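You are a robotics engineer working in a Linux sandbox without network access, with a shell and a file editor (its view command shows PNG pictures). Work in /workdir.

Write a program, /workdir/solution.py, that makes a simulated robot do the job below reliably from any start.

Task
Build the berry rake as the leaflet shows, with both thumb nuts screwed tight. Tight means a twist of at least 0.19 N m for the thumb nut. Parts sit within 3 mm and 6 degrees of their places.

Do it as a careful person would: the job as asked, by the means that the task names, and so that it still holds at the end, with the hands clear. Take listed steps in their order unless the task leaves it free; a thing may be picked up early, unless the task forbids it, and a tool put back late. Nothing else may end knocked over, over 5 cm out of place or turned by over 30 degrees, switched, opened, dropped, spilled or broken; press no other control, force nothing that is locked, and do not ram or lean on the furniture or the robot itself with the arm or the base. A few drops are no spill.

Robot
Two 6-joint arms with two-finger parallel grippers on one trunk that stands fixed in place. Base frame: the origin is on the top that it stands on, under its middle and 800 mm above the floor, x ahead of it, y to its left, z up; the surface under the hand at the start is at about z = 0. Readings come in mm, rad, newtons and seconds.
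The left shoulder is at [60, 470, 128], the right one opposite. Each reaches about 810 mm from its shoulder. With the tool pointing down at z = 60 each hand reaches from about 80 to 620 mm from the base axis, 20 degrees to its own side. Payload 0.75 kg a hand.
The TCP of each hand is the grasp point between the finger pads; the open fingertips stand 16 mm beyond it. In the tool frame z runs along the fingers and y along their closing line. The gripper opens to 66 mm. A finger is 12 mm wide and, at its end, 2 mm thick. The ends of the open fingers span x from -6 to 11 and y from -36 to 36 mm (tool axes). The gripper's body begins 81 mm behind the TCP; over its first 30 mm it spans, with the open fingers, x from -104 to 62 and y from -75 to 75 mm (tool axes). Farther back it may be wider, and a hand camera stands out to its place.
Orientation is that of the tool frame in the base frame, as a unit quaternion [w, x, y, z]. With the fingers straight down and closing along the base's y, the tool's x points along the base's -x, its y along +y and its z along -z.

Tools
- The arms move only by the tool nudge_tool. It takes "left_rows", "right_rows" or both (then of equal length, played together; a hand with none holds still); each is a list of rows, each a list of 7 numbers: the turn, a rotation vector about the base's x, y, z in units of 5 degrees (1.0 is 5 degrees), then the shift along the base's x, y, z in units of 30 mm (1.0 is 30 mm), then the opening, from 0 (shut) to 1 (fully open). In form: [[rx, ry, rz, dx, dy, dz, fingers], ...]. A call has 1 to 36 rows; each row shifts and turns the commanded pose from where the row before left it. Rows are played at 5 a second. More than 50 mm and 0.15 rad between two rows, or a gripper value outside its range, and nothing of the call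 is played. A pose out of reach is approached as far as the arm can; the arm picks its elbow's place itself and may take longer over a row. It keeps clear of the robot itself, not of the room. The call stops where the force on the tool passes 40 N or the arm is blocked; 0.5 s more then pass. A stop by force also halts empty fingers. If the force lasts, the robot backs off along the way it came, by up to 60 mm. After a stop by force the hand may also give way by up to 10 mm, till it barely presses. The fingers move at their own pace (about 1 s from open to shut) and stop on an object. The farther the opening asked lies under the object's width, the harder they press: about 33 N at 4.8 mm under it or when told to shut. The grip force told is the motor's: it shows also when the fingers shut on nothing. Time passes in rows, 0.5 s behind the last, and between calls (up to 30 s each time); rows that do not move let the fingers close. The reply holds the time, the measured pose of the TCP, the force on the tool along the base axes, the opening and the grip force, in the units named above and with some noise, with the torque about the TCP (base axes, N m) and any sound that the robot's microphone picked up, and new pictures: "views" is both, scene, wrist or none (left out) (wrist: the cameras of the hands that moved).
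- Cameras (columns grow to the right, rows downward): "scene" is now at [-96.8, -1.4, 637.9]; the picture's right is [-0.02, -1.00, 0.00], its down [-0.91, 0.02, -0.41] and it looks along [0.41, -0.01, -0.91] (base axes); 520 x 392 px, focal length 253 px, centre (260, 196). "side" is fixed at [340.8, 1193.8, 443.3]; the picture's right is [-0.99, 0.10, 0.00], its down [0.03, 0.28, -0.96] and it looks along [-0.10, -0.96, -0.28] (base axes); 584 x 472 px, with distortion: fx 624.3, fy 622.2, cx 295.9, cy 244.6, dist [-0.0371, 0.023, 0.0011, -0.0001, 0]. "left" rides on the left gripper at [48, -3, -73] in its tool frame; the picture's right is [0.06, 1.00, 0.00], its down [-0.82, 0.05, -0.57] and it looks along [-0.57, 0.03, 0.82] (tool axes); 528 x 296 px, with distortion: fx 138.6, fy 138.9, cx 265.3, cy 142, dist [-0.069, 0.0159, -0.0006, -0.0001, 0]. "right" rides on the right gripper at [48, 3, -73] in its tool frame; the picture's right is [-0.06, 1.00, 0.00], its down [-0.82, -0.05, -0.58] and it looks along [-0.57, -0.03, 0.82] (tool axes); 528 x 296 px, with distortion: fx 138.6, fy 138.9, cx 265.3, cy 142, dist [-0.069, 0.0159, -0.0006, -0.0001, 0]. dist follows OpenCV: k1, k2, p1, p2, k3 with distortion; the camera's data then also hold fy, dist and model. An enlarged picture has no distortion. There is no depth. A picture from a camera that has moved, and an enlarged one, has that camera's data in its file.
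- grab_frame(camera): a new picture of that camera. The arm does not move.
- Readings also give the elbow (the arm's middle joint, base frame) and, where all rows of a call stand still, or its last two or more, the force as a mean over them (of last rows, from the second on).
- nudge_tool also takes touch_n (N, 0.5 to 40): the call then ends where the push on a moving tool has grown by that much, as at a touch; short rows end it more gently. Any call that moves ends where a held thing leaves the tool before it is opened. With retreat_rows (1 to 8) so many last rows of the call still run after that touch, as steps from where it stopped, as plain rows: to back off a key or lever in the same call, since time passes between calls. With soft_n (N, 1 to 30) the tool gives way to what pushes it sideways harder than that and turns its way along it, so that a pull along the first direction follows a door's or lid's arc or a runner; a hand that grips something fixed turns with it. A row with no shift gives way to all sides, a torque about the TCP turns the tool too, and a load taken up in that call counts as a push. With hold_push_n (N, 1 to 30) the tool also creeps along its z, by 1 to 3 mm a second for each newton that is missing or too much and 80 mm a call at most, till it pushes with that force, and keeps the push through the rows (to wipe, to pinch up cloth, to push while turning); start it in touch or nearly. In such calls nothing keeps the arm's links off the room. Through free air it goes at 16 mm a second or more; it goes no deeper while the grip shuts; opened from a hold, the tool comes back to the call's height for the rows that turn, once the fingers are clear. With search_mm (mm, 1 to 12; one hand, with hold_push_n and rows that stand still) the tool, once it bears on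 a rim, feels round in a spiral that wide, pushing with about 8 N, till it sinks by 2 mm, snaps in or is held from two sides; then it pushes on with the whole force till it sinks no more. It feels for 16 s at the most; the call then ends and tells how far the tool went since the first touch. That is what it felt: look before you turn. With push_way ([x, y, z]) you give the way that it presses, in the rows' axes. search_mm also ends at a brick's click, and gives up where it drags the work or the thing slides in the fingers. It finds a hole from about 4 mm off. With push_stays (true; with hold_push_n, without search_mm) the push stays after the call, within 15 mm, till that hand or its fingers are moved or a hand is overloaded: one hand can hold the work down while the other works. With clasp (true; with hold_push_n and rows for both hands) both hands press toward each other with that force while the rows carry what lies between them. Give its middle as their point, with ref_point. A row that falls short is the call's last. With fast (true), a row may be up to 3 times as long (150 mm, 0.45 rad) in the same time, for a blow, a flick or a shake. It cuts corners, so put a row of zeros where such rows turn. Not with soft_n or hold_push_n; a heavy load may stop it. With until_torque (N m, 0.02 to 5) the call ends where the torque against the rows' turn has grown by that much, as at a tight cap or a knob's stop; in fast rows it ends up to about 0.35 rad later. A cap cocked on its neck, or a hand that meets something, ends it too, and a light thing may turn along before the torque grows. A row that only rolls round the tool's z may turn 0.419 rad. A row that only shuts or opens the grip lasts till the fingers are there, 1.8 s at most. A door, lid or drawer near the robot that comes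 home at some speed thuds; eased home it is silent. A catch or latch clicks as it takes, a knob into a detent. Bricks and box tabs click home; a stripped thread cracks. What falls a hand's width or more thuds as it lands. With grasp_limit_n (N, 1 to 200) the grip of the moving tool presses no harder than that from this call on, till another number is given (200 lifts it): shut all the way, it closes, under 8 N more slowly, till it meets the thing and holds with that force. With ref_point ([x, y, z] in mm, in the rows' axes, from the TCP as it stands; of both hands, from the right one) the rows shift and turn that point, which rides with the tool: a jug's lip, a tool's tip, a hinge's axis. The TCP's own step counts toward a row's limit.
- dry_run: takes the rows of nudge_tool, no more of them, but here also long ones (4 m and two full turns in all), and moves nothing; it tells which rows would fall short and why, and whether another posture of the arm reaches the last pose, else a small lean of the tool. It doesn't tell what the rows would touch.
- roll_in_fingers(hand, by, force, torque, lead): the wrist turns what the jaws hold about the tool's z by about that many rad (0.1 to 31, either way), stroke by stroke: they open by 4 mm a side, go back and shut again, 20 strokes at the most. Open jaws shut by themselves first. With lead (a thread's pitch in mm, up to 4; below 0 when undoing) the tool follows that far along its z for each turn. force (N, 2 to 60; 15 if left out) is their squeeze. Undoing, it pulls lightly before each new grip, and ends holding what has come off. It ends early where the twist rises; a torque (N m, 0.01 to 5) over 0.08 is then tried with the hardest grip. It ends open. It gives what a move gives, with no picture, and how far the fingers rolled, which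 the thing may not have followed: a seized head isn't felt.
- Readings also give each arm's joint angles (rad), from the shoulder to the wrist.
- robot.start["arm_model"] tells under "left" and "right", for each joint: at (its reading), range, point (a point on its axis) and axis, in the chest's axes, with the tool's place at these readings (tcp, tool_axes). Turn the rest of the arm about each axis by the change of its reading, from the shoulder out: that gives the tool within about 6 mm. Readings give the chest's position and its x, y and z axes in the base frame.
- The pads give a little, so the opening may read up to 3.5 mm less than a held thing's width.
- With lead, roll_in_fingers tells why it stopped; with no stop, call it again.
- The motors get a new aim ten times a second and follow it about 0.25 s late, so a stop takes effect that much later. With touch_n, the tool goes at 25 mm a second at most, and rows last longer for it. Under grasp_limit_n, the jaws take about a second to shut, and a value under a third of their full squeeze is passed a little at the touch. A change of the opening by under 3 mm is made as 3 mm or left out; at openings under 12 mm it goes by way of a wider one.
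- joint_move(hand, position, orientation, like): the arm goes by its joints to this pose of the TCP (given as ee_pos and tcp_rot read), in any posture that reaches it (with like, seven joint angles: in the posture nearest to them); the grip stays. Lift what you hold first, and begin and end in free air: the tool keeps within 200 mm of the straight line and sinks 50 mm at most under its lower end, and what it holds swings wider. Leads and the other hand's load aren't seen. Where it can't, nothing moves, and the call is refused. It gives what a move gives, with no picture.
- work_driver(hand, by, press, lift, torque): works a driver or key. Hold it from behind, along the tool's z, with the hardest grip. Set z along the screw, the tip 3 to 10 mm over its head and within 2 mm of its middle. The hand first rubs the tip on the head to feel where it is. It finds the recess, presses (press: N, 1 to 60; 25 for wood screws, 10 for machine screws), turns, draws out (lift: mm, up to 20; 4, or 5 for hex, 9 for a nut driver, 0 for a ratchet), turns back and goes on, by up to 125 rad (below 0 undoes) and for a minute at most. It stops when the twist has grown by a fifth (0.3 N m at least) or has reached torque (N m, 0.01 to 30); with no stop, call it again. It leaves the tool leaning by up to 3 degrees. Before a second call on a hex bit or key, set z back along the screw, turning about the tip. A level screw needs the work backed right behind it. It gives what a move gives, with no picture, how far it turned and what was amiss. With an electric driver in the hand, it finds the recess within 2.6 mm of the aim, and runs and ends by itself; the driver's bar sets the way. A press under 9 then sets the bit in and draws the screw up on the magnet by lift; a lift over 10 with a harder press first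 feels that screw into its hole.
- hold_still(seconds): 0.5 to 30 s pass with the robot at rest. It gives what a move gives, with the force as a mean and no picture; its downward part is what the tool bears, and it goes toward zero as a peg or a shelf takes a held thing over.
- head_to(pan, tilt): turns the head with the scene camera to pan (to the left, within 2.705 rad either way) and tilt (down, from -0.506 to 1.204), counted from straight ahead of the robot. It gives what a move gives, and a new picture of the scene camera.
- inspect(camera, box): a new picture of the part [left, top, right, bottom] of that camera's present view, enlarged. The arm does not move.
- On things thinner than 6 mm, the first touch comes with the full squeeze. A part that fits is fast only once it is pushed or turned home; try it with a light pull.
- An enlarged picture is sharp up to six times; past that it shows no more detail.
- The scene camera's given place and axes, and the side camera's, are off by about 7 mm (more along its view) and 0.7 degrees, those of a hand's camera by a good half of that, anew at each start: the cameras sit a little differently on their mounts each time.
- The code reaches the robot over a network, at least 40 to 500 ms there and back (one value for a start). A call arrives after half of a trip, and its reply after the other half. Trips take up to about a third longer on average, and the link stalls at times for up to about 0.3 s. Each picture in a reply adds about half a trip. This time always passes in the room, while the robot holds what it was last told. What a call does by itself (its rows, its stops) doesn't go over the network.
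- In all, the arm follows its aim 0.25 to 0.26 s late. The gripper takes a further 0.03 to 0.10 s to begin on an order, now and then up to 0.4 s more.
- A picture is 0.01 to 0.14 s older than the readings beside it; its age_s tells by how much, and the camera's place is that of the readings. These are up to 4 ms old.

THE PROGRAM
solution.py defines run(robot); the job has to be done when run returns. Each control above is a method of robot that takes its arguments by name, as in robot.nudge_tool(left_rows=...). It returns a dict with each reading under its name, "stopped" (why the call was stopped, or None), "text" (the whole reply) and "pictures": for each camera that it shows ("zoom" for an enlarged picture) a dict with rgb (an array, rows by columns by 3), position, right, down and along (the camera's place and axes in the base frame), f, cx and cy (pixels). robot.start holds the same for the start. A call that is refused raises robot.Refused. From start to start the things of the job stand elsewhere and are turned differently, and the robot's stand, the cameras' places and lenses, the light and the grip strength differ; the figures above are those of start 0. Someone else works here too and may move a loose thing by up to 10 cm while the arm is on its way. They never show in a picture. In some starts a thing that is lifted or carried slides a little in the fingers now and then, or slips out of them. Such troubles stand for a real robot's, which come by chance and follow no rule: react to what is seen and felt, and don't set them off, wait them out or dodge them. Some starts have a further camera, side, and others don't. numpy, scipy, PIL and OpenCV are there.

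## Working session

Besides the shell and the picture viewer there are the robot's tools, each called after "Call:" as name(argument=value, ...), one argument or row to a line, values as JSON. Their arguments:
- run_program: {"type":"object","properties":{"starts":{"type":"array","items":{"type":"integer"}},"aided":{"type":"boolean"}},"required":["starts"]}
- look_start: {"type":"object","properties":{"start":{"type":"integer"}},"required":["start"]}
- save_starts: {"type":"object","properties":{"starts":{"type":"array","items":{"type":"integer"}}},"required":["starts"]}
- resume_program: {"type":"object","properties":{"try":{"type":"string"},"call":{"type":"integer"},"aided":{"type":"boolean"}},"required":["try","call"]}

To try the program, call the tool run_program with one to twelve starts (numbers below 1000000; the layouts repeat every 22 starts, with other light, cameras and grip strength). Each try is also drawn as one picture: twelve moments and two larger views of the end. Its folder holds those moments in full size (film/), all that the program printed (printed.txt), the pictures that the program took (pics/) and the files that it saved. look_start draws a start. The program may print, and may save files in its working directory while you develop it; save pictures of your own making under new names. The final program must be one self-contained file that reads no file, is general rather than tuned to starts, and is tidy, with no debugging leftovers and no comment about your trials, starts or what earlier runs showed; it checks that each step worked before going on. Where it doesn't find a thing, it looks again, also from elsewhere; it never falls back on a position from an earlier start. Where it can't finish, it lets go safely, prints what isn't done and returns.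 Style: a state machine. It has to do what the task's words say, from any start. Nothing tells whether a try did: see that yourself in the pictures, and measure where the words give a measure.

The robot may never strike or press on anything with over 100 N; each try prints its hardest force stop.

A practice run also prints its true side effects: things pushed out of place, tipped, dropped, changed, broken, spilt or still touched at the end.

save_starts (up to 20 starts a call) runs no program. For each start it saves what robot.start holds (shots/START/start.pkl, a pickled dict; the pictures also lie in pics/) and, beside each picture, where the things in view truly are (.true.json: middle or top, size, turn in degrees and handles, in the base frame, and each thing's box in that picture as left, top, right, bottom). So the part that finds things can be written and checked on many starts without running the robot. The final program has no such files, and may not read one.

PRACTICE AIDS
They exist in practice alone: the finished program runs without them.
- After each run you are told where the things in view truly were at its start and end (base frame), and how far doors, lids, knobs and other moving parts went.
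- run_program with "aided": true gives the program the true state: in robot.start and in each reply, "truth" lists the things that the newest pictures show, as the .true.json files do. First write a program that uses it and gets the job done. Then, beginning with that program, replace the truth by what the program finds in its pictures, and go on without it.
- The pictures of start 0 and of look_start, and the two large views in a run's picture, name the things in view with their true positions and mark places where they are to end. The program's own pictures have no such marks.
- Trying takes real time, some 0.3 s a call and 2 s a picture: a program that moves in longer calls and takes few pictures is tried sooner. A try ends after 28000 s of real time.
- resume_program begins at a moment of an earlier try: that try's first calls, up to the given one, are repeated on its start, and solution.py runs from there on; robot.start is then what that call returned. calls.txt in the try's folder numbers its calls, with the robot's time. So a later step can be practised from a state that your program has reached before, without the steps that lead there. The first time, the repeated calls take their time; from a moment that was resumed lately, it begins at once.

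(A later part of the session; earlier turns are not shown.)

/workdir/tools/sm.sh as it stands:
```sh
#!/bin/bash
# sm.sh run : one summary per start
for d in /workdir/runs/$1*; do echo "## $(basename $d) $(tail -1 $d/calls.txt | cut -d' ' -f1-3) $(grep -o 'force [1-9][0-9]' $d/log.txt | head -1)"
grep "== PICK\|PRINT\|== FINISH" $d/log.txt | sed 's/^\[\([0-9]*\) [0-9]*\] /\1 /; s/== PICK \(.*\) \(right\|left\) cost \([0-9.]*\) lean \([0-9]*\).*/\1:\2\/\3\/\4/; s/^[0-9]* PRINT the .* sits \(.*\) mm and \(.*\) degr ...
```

Call:
run_program(
  starts=[20,21,22,24,27,28,31,34],
)

```text
start 20: the program ran to its end; ended at 1309 s after 913 calls; force stops 0; side effects: none; picture: runs/021_start20/film.png
truly, at the start (base frame, mm): steel comb middle [263.0, -5.0, 20.0], turned -90.0 degrees; red side middle [383.0, 85.0, 41.0], turned -90.0 degrees; red side middle [328.0, 85.0, 41.0], turned -90.0 degrees; blue gate middle [223.0, -305.0, 30.0], turned -90.0 degrees; top board middle [363.0, -327.0, 28.0], turned -90.0 degrees; rake handle middle [346.0, -455.0, 42.0], turned 0.0 degrees; thumb nut middle [138.0, 60.0, 8.0], turned 107.0 degrees; thumb nut middle [220.0, 127.0, 21.0], turned 93.0 degrees; pouch top middle [519.0, 243.0, 127.0]; mycorrhizae pouch middle [459.0, 278.0, 54.0], turned -121.0 degrees; rake body middle [330.0, -155.0, 62.0], turned -90.0 degrees; rake parts board middle [298.0, -155.0, 15.0], turned -90.0 degrees; worm castings sack middle [643.0, 129.0, 106.0], turned -125.0 degrees; berry rake leaflet middle [525.0, -255.0, 133.0], turned -90.0 degrees; sack top middle [704.0, 105.0, 332.0]; ball of twine middle [322.0, 441.0, 35.0], turned -86.0 degrees
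truly, at the end (base frame, mm): steel comb middle [248.0, -158.0, 30.0], turned -98.0 degrees; red side middle [302.0, -99.0, 51.0], turned -7.0 degrees; red side middle [285.0, -229.0, 51.0], turned -7.0 degrees; blue gate middle [305.0, -163.0, 60.0], turned -97.0 degrees; top board middle [325.0, -168.0, 84.0], turned -97.0 degrees; rake handle middle [340.0, -170.0, 118.0], turned -97.0 degrees; thumb nut middle [334.0, -219.0, 102.0], turned -131.0 degrees; thumb nut middle [346.0, -120.0, 103.0], turned -71.0 degrees; small spray bottle middle [270.0, -585.0, 112.0], turned 110.0 degrees; ball of twine middle [322.0, 441.0, 35.0], turned -86.0 degrees; potting scoop middle [224.0, 548.0, 21.0], turned -86.0 degrees; plant label middle [328.0, 535.0, 1.0], turned -90.0 degrees; measuring jug middle [475.0, 540.0, 73.0], turned 0.0 degrees; mycorrhizae pouch middle [459.0, 278.0, 54.0], turned -121.0 degrees; rake body middle [326.0, -168.0, 62.0], turned -97.0 degrees; pouch top middle [519.0, 243.0, 127.0]
truly, parts that move: small spray bottle trigger turns from 0 (shut) to 20 (open) degrees: -0 at the start, -0 to -0 on the way, -0 at the end
[393] pick: the fingers did not get round the first nut
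[676] fit: the right arm was stopped: stopped in row 6 (right hand): the held thing left the tool; the commanded pose is now the measured one
[751] screw: the fingers shut to 0.0 mm on the nut

start 21: the program ran to its end; ended at 1150 s after 918 calls; force stops 0; side effects: none; picture: runs/021_start21/film.png
truly, at the start (base frame, mm): steel comb middle [263.0, -105.0, 20.0], turned -90.0 degrees; red side middle [383.0, -15.0, 41.0], turned -90.0 degrees; red side middle [328.0, -15.0, 41.0], turned -90.0 degrees; blue gate middle [223.0, -405.0, 30.0], turned -90.0 degrees; top board middle [363.0, -427.0, 28.0], turned -90.0 degrees; rake handle middle [346.0, -555.0, 42.0], turned 0.0 degrees; thumb nut middle [268.0, 17.0, 21.0], turned -141.0 degrees; thumb nut middle [208.0, -2.0, 21.0], turned -11.0 degrees; measuring jug middle [475.0, 440.0, 73.0], turned 0.0 degrees; plant label middle [328.0, 435.0, 1.0], turned -90.0 degrees; ball of twine middle [332.0, 348.0, 35.0], turned -96.0 degrees; dry leaf middle [426.0, 639.0, 2.0], turned -48.0 degrees; measuring spoon middle [510.0, 306.0, 4.0], turned -25.0 degrees; potting scoop middle [214.0, 326.0, 21.0], turned -79.0 degrees; small spray bottle trigger middle [280.0, -714.0, 180.0], turned to -0.0 degrees (shut 0.0, open 20.0); berry rake leaflet middle [525.0, -355.0, 133.0], turned -90.0 degrees
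truly, at the end (base frame, mm): steel comb middle [262.0, -222.0, 30.0], turned -113.0 degrees; red side middle [331.0, -180.0, 51.0], turned -22.0 degrees; red side middle [280.0, -300.0, 51.0], turned -23.0 degrees; blue gate middle [314.0, -246.0, 60.0], turned -113.0 degrees; top board middle [335.0, -252.0, 84.0], turned -112.0 degrees; rake handle middle [349.0, -258.0, 118.0], turned -112.0 degrees; thumb nut middle [329.0, -304.0, 102.0], turned 72.0 degrees; thumb nut middle [368.0, -212.0, 103.0], turned 65.0 degrees; small spray bottle middle [270.0, -685.0, 112.0], turned 110.0 degrees; potting scoop middle [214.0, 326.0, 21.0], turned -79.0 degrees; ball of twine middle [332.0, 348.0, 35.0], turned -96.0 degrees; plant label middle [328.0, 435.0, 1.0], turned -90.0 degrees; measuring jug middle [475.0, 440.0, 73.0], turned 0.0 degrees; rake body middle [335.0, -252.0, 62.0], turned -113.0 degrees; rake parts board middle [298.0, -255.0, 15.0], turned -90.0 degrees; berry rake leaflet middle [525.0, -355.0, 133.0], turned -90.0 degrees
truly, parts that move: small spray bottle trigger turns from 0 (shut) to 20 (open) degrees: -0 at the start, -0 to -0 on the way, -0 at the end
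[661] screw: the second nut is not on its stud

start 22: the program ran to its end; ended at 164 s after 126 calls; force stops 0; side effects: none; picture: runs/021_start22/film.png
truly, at the start (base frame, mm): steel comb middle [224.0, 170.0, 20.0], turned -94.0 degrees; red side middle [383.0, 185.0, 41.0], turned -90.0 degrees; red side middle [328.0, 185.0, 41.0], turned -90.0 degrees; blue gate middle [223.0, -205.0, 30.0], turned -90.0 degrees; top board middle [363.0, -227.0, 28.0], turned -90.0 degrees; rake handle middle [346.0, -355.0, 42.0], turned 0.0 degrees; thumb nut middle [233.0, -68.0, 21.0], turned 179.0 degrees; thumb nut middle [264.0, 350.0, 8.0], turned -109.0 degrees; rake body middle [330.0, -55.0, 62.0], turned -90.0 degrees; rake parts board middle [298.0, -55.0, 15.0], turned -90.0 degrees; berry rake leaflet middle [525.0, -155.0, 133.0], turned -90.0 degrees; pouch top middle [519.0, 343.0, 127.0]; mycorrhizae pouch middle [459.0, 378.0, 54.0], turned -121.0 degrees; small spray bottle middle [270.0, -485.0, 112.0], turned 110.0 degrees; worm castings sack middle [643.0, 229.0, 106.0], turned -125.0 degrees; sack top middle [704.0, 205.0, 332.0]
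truly, at the end (base frame, mm): steel comb middle [224.0, 170.0, 20.0], turned -94.0 degrees; red side middle [383.0, 185.0, 41.0], turned -90.0 degrees; red side middle [328.0, 185.0, 41.0], turned -90.0 degrees; blue gate middle [223.0, -205.0, 30.0], turned -90.0 degrees; top board middle [363.0, -227.0, 28.0], turned -90.0 degrees; rake handle middle [346.0, -355.0, 42.0], turned 0.0 degrees; thumb nut middle [233.0, -68.0, 21.0], turned 179.0 degrees; thumb nut middle [264.0, 350.0, 8.0], turned -109.0 degrees; small spray bottle trigger middle [280.0, -514.0, 180.0], turned to -0.0 degrees (shut 0.0, open 20.0); small spray bottle middle [270.0, -485.0, 112.0], turned 110.0 degrees; ball of twine middle [333.0, 534.0, 35.0], turned -90.0 degrees; potting scoop middle [211.0, 609.0, 21.0], turned -82.0 degrees; mycorrhizae pouch middle [459.0, 378.0, 54.0], turned -121.0 degrees; plant label middle [328.0, 635.0, 1.0], turned -90.0 degrees; pouch top middle [519.0, 343.0, 127.0]; measuring jug middle [475.0, 640.0, 73.0], turned 0.0 degrees
truly, parts that move: small spray bottle trigger turns from 0 (shut) to 20 (open) degrees: -0 at the start, -0 to -0 on the way, -0 at the end
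[90] locate: no comb is to be seen
[99] locate: no comb is to be seen
[108] locate: no comb is to be seen
[117] locate: no comb is to be seen
[126] locate: no comb is to be seen

start 24: the program ran to its end; ended at 143 s after 114 calls; force stops 0; side effects: none; picture: runs/021_start24/film.png
truly, at the start (base frame, mm): steel comb middle [263.0, 45.0, 20.0], turned -90.0 degrees; red side middle [383.0, 135.0, 41.0], turned -90.0 degrees; red side middle [328.0, 135.0, 41.0], turned -90.0 degrees; blue gate middle [223.0, -255.0, 30.0], turned -90.0 degrees; top board middle [363.0, -277.0, 28.0], turned -90.0 degrees; rake handle middle [346.0, -405.0, 42.0], turned 0.0 degrees; thumb nut middle [169.0, 158.0, 8.0], turned -155.0 degrees; thumb nut middle [318.0, 278.0, 8.0], turned -63.0 degrees; rake body middle [330.0, -105.0, 62.0], turned -90.0 degrees; rake parts board middle [298.0, -105.0, 15.0], turned -90.0 degrees; berry rake leaflet middle [525.0, -205.0, 133.0], turned -90.0 degrees; pouch top middle [519.0, 293.0, 127.0]; mycorrhizae pouch middle [459.0, 328.0, 54.0], turned -121.0 degrees; worm castings sack middle [643.0, 179.0, 106.0], turned -125.0 degrees; sack top middle [704.0, 155.0, 332.0]; small spray bottle trigger middle [280.0, -564.0, 180.0], turned to -0.0 degrees (shut 0.0, open 20.0)
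truly, at the end (base frame, mm): steel comb middle [263.0, 45.0, 20.0], turned -90.0 degrees; red side middle [383.0, 135.0, 41.0], turned -90.0 degrees; red side middle [328.0, 135.0, 41.0], turned -90.0 degrees; blue gate middle [223.0, -255.0, 30.0], turned -90.0 degrees; top board middle [363.0, -277.0, 28.0], turned -90.0 degrees; rake handle middle [346.0, -405.0, 42.0], turned 0.0 degrees; thumb nut middle [169.0, 158.0, 8.0], turned -155.0 degrees; thumb nut middle [318.0, 278.0, 8.0], turned -63.0 degrees; small spray bottle trigger middle [280.0, -564.0, 180.0], turned to -0.0 degrees (shut 0.0, open 20.0); small spray bottle middle [270.0, -535.0, 112.0], turned 110.0 degrees; potting scoop middle [218.0, 455.0, 21.0], turned -94.0 degrees; ball of twine middle [335.0, 480.0, 35.0], turned -90.0 degrees; plant label middle [328.0, 585.0, 1.0], turned -90.0 degrees; measuring jug middle [475.0, 590.0, 73.0], turned 0.0 degrees; mycorrhizae pouch middle [459.0, 328.0, 54.0], turned -121.0 degrees; pouch top middle [519.0, 293.0, 127.0]
truly, parts that move: small spray bottle trigger turns from 0 (shut) to 20 (open) degrees: -0 at the start, -0 to -0 on the way, -0 at the end
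[86] locate: no comb is to be seen
[93] locate: no comb is to be seen
[100] locate: no comb is to be seen
[107] locate: no comb is to be seen
[114] locate: no comb is to be seen

start 27: the program ran to its end; ended at 475 s after 417 calls; force stops 0; side effects: none; picture: runs/021_start27/film.png
truly, at the start (base frame, mm): steel comb middle [236.0, -4.0, 20.0], turned -10.0 degrees; red side middle [383.0, 85.0, 41.0], turned -90.0 degrees; red side middle [328.0, 85.0, 41.0], turned -90.0 degrees; blue gate middle [223.0, -305.0, 30.0], turned -90.0 degrees; top board middle [363.0, -327.0, 28.0], turned -90.0 degrees; rake handle middle [346.0, -455.0, 42.0], turned 0.0 degrees; thumb nut middle [174.0, 114.0, 11.0], turned 175.0 degrees; thumb nut middle [128.0, 72.0, 8.0], turned 140.0 degrees; rake body middle [330.0, -155.0, 62.0], turned -90.0 degrees; berry rake leaflet middle [525.0, -255.0, 133.0], turned -90.0 degrees; rake parts board middle [298.0, -155.0, 15.0], turned -90.0 degrees; pouch top middle [519.0, 243.0, 127.0]; mycorrhizae pouch middle [459.0, 278.0, 54.0], turned -121.0 degrees; worm castings sack middle [643.0, 129.0, 106.0], turned -125.0 degrees; sack top middle [704.0, 105.0, 332.0]; small spray bottle middle [270.0, -585.0, 112.0], turned 110.0 degrees
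truly, at the end (base frame, mm): steel comb middle [249.0, -153.0, 30.0], turned -90.0 degrees; red side middle [295.0, -88.0, 51.0], turned 0.0 degrees; red side middle [295.0, -219.0, 51.0], turned 0.0 degrees; blue gate middle [307.0, -152.0, 60.0], turned -90.0 degrees; top board middle [326.0, -154.0, 84.0], turned -90.0 degrees; rake handle middle [341.0, -154.0, 118.0], turned -90.0 degrees; thumb nut middle [174.0, 114.0, 11.0], turned 175.0 degrees; thumb nut middle [128.0, 72.0, 8.0], turned 140.0 degrees; small spray bottle trigger middle [280.0, -614.0, 180.0], turned to -0.0 degrees (shut 0.0, open 20.0); small spray bottle middle [270.0, -585.0, 112.0], turned 110.0 degrees; ball of twine middle [314.0, 433.0, 35.0], turned -94.0 degrees; potting scoop middle [222.0, 462.0, 21.0], turned -90.0 degrees; plant label middle [328.0, 535.0, 1.0], turned -90.0 degrees; measuring jug middle [475.0, 540.0, 73.0], turned 0.0 degrees; mycorrhizae pouch middle [459.0, 278.0, 54.0], turned -121.0 degrees; pouch top middle [519.0, 243.0, 127.0]
truly, parts that move: small spray bottle trigger turns from 0 (shut) to 20 (open) degrees: -0 at the start, -0 to -0 on the way, -0 at the end
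[405] pick: no clear way
[408] pick: no clear way
[411] pick: no clear way
[414] pick: no clear way
[417] pick: no clear way

start 28: the program ran to its end; ended at 1190 s after 736 calls; force stops 0; side effects: none; picture: runs/021_start28/film.png
truly, at the start (base frame, mm): steel comb middle [150.0, 203.0, 12.0], turned -92.0 degrees; red side middle [383.0, 185.0, 41.0], turned -90.0 degrees; red side middle [328.0, 185.0, 41.0], turned -90.0 degrees; blue gate middle [223.0, -205.0, 30.0], turned -90.0 degrees; top board middle [363.0, -227.0, 28.0], turned -90.0 degrees; rake handle middle [346.0, -355.0, 42.0], turned 0.0 degrees; thumb nut middle [271.0, 293.0, 21.0], turned -51.0 degrees; thumb nut middle [278.0, 99.0, 21.0], turned 29.0 degrees; rake body middle [330.0, -55.0, 62.0], turned -90.0 degrees; rake parts board middle [298.0, -55.0, 15.0], turned -90.0 degrees; berry rake leaflet middle [525.0, -155.0, 133.0], turned -90.0 degrees; pouch top middle [519.0, 343.0, 127.0]; mycorrhizae pouch middle [459.0, 378.0, 54.0], turned -121.0 degrees; sack top middle [704.0, 205.0, 332.0]; ball of twine middle [316.0, 525.0, 35.0], turned -93.0 degrees; worm castings sack middle [643.0, 229.0, 106.0], turned -125.0 degrees
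truly, at the end (base frame, mm): steel comb middle [243.0, -50.0, 30.0], turned -91.0 degrees; red side middle [291.0, 14.0, 51.0], turned -1.0 degrees; red side middle [288.0, -117.0, 51.0], turned -1.0 degrees; blue gate middle [301.0, -53.0, 60.0], turned -91.0 degrees; top board middle [322.0, -51.0, 84.0], turned -91.0 degrees; rake handle middle [337.0, -52.0, 118.0], turned -91.0 degrees; thumb nut middle [271.0, 293.0, 21.0], turned -51.0 degrees; thumb nut middle [335.0, -102.0, 102.0], turned 115.0 degrees; small spray bottle trigger middle [280.0, -514.0, 180.0], turned to -0.0 degrees (shut 0.0, open 20.0); small spray bottle middle [270.0, -485.0, 112.0], turned 110.0 degrees; ball of twine middle [316.0, 525.0, 35.0], turned -93.0 degrees; potting scoop middle [209.0, 598.0, 21.0], turned -92.0 degrees; plant label middle [325.0, 625.0, 1.0], turned -92.0 degrees; mycorrhizae pouch middle [459.0, 378.0, 54.0], turned -121.0 degrees; pouch top middle [519.0, 343.0, 127.0]; measuring jug middle [475.0, 640.0, 73.0], turned 0.0 degrees
truly, parts that move: small spray bottle trigger turns from 0 (shut) to 20 (open) degrees: -0 at the start, -0 to -0 on the way, -0 at the end
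[728] plan: no grip serves for the left nut
[730] plan: no grip serves for the left nut
[732] plan: no grip serves for the left nut
[734] plan: no grip serves for the left nut
[736] plan: no grip serves for the left nut

start 31: the program ran to its end; ended at 225 s after 137 calls; force stops 0; side effects: rake comb is still touched; picture: runs/021_start31/film.png
truly, at the start (base frame, mm): steel comb middle [263.0, -55.0, 20.0], turned -90.0 degrees; red side middle [383.0, 35.0, 41.0], turned -90.0 degrees; red side middle [328.0, 35.0, 41.0], turned -90.0 degrees; blue gate middle [223.0, -355.0, 30.0], turned -90.0 degrees; top board middle [363.0, -377.0, 28.0], turned -90.0 degrees; rake handle middle [346.0, -505.0, 42.0], turned 0.0 degrees; thumb nut middle [169.0, 51.0, 13.0], turned -109.0 degrees; thumb nut middle [233.0, 167.0, 8.0], turned -20.0 degrees; measuring jug middle [475.0, 490.0, 73.0], turned 0.0 degrees; berry rake leaflet middle [525.0, -305.0, 133.0], turned -90.0 degrees; ball of twine middle [322.0, 367.0, 35.0], turned -90.0 degrees; plant label middle [328.0, 485.0, 1.0], turned -90.0 degrees; rake body middle [330.0, -205.0, 62.0], turned -90.0 degrees; measuring spoon middle [510.0, 356.0, 4.0], turned -25.0 degrees; potting scoop middle [213.0, 382.0, 21.0], turned -94.0 degrees; mycorrhizae pouch middle [459.0, 228.0, 54.0], turned -121.0 degrees
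truly, at the end (base frame, mm): steel comb middle [249.0, -207.0, 64.0], turned -90.0 degrees; red side middle [383.0, 35.0, 41.0], turned -90.0 degrees; red side middle [328.0, 35.0, 41.0], turned -90.0 degrees; blue gate middle [223.0, -355.0, 30.0], turned -90.0 degrees; top board middle [363.0, -377.0, 28.0], turned -90.0 degrees; rake handle middle [346.0, -505.0, 42.0], turned 0.0 degrees; thumb nut middle [169.0, 51.0, 13.0], turned -109.0 degrees; thumb nut middle [233.0, 167.0, 8.0], turned -20.0 degrees; rake parts board middle [298.0, -205.0, 15.0], turned -90.0 degrees; rake body middle [330.0, -205.0, 62.0], turned -90.0 degrees; berry rake leaflet middle [525.0, -305.0, 133.0], turned -90.0 degrees; potting scoop middle [213.0, 382.0, 21.0], turned -94.0 degrees; ball of twine middle [322.0, 367.0, 35.0], turned -90.0 degrees; plant label middle [328.0, 485.0, 1.0], turned -90.0 degrees; measuring jug middle [475.0, 490.0, 73.0], turned 0.0 degrees; drip manifold middle [175.0, -145.0, -258.0], turned -90.0 degrees
[101] pick: the comb does not show in the fingers
[110] fit: the comb does not show in the fingers
[119] fit: the comb does not show in the fingers
[128] fit: the comb does not show in the fingers
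[137] fit: the comb does not show in the fingers

start 34: the program ran to its end; ended at 214 s after 129 calls; force stops 0; side effects: none; picture: runs/021_start34/film.png
truly, at the start (base frame, mm): steel comb middle [139.0, -89.0, 14.0], turned -7.0 degrees; red side middle [383.0, -15.0, 41.0], turned -90.0 degrees; red side middle [328.0, -15.0, 41.0], turned -90.0 degrees; blue gate middle [223.0, -405.0, 30.0], turned -90.0 degrees; top board middle [363.0, -427.0, 28.0], turned -90.0 degrees; rake handle middle [346.0, -555.0, 42.0], turned 0.0 degrees; thumb nut middle [316.0, 110.0, 8.0], turned 120.0 degrees; thumb nut middle [282.0, 5.0, 21.0], turned 144.0 degrees; measuring jug middle [475.0, 440.0, 73.0], turned 0.0 degrees; rake body middle [330.0, -255.0, 62.0], turned -90.0 degrees; plant label middle [328.0, 435.0, 1.0], turned -90.0 degrees; berry rake leaflet middle [525.0, -355.0, 133.0], turned -90.0 degrees; rake parts board middle [298.0, -255.0, 15.0], turned -90.0 degrees; ball of twine middle [320.0, 302.0, 35.0], turned -90.0 degrees; dry leaf middle [426.0, 639.0, 2.0], turned -48.0 degrees; measuring spoon middle [510.0, 306.0, 4.0], turned -25.0 degrees
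truly, at the end (base frame, mm): steel comb middle [139.0, -89.0, 14.0], turned -7.0 degrees; red side middle [383.0, -15.0, 41.0], turned -90.0 degrees; red side middle [328.0, -15.0, 41.0], turned -90.0 degrees; blue gate middle [223.0, -405.0, 30.0], turned -90.0 degrees; top board middle [363.0, -427.0, 28.0], turned -90.0 degrees; rake handle middle [346.0, -555.0, 42.0], turned 0.0 degrees; thumb nut middle [316.0, 110.0, 8.0], turned 120.0 degrees; thumb nut middle [282.0, 5.0, 21.0], turned 144.0 degrees; rake parts board middle [298.0, -255.0, 15.0], turned -90.0 degrees; rake body middle [330.0, -255.0, 62.0], turned -90.0 degrees; potting scoop middle [204.0, 309.0, 21.0], turned -78.0 degrees; plant label middle [328.0, 435.0, 1.0], turned -90.0 degrees; ball of twine middle [320.0, 302.0, 35.0], turned -90.0 degrees; measuring jug middle [475.0, 440.0, 73.0], turned 0.0 degrees; grow bag rim middle [129.0, 836.0, 193.0]; dry leaf middle [426.0, 639.0, 2.0], turned -48.0 degrees
truly, parts that move: small spray bottle trigger turns from 0 (shut) to 20 (open) degrees: -0 at the start, -0 to -0 on the way, -0 at the end
[86] pick: the comb is not where it was
[96] pick: the comb is not where it was
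[107] pick: the comb is not where it was
[118] pick: the comb is not where it was
[129] pick: the comb is not where it was
```

```bash
cd /workdir; tools/sm.sh 021
```

```text
## 021_start20 913 1309.2 s force 33
82 comb:R/2.7/15 (1.2,1.0) 125 near side:R/3.3/15 (0.6,0.3) 175 far side:L/4.9/30 (0.2,0.3) 215 gate:R (0.8,1.0) 253 top:R/3.3/0 (0.5,0.2) 312 handle:R (1.1,0.1) 378 nut:R 393 !!pick: the fingers did not get round the nut 400 nut:R (0.3,0.3) 630 TIGHT-0.1 634 nut:L 664 nut:R 676 !!fit: the right arm was stopped: stopped in row 6 (right hand): the held thing left the tool; the commanded pose is now the measured one 684 nut:R (0.7,0.1) 751 !!screw: the fingers shut to 0.0 mm on the nut 910 TIGHT0.4 910 == FINISH  
## 021_start21 918 1150.4 s force 33
82 comb:R/3.0/15 (0.8,0.9) 126 near side:R/0.2/0 (0.9,0.4) 175 far side:R/1.3/0 (1.0,0.7) 252 gate:R (1.8,0.4) 319 top:R/3.3/0 (0.9,0.4) 371 handle:R (1.1,0.2) 432 nut:R (0.7,0.4) 661 !!screw: the nut is not on its stud 690 TIGHT0.2 694 nut:R (1.4,0.1) 915 TIGHT0.3 915 == FINISH  
## 021_start22 126 163.7 s 
90 !!locate: no comb is to be seen 99 !!locate: no comb is to be seen 108 !!locate: no comb is to be seen 117 !!locate: no comb is to be seen 126 !!locate: no comb is to be seen 
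## 021_start24 114 142.8 s 
86 !!locate: no comb is to be seen 93 !!locate: no comb is to be seen 100 !!locate: no comb is to be seen 107 !!locate: no comb is to be seen 114 !!locate: no comb is to be seen 
## 021_start27 417 475.2 s force 27
82 comb:R (1.0,0.7) 135 near side:R/3.7/15 (0.1,0.5) 185 far side:L/4.5/30 (0.3,0.4) 233 gate:R (1.6,0.4) 278 top:R/3.3/0 (0.9,0.3) 356 handle:R (1.4,1.0) 405 nut:R/0.5/0 405 !!pick: no clear way 408 nut:R/0.5/0 408 !!pick: no clear way 411 nut:R/0.5/0 411 !!pick: no clear way 414 nut:R/0.5/0 414 !!pick: no clear way 417 nut:R/0.5/0 417 !!pick: no clear way 
## 021_start28 736 1189.2 s force 33
82 comb:L/2.7/15 (1.5,1.6) 135 near side:L (1.1,0.7) 189 near side:R/0.1/0 (1.0,0.4) 238 far side:L (1.1,0.4) 292 gate:R/0.3/0 (1.7,0.1) 330 top:R/3.3/0 (0.5,0.3) 398 handle:R (0.7,0.1) 470 nut:L 498 nut:R/1.0/0 (0.2,0.1) 724 TIGHT-0.5 728 !!plan: no grip serves for the left nut 730 !!plan: no grip serves for the left nut 732 !!plan: no grip serves for the left nut 734 !!plan: no grip serves for the left nut 736 !!plan: no grip serves for the left nut 
## 021_start31 137 224.9 s force 33
82 comb:R/2.8/15 101 !!pick: the comb does not show in the fingers 110 !!fit: the comb does not show in the fingers 119 !!fit: the comb does not show in the fingers 128 !!fit: the comb does not show in the fingers 137 !!fit: the comb does not show in the fingers 
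## 021_start34 129 213.2 s 
83 comb:R 86 !!pick: the comb is not where it was 93 comb:R 96 !!pick: the comb is not where it was 104 comb:R 107 !!pick: the comb is not where it was 115 comb:R 118 !!pick: the comb is not where it was 126 comb:R 129 !!pick: the comb is not where it was 
```

```bash
cd /workdir && wc -l src/*.py dev/*.py && cat build.sh && ls runs | tail -12
```

```text
   196 src/10_geom.py
   264 src/20_vision.py
   120 src/25_parts.py
   118 src/30_kinds.py
   319 src/40_arm.py
   145 src/50_head.py
   137 src/60_plan.py
   359 src/70_hand.py
   189 src/80_job.py
    44 dev/ba.py
    22 dev/dv.py
    19 dev/e1.py
    34 dev/e2.py
    34 dev/e3.py
    24 dev/e4.py
    39 dev/e5.py
   129 dev/hooks.py
    37 dev/lib0.py
    39 dev/models_param.py
    31 dev/t_plan.py
    12 dev/x1.py
  2311 total
#!/bin/bash
# usage: build.sh [extra dev files]
cd /workdir; cat src/*.py "$@" > solution.py; python3 -c "import ast;ast.parse(open('solution.py').read())"
018_start16
019_start1
019_start16
020_start1
021_start20
021_start21
021_start22
021_start24
021_start27
021_start28
021_start31
021_start34
```

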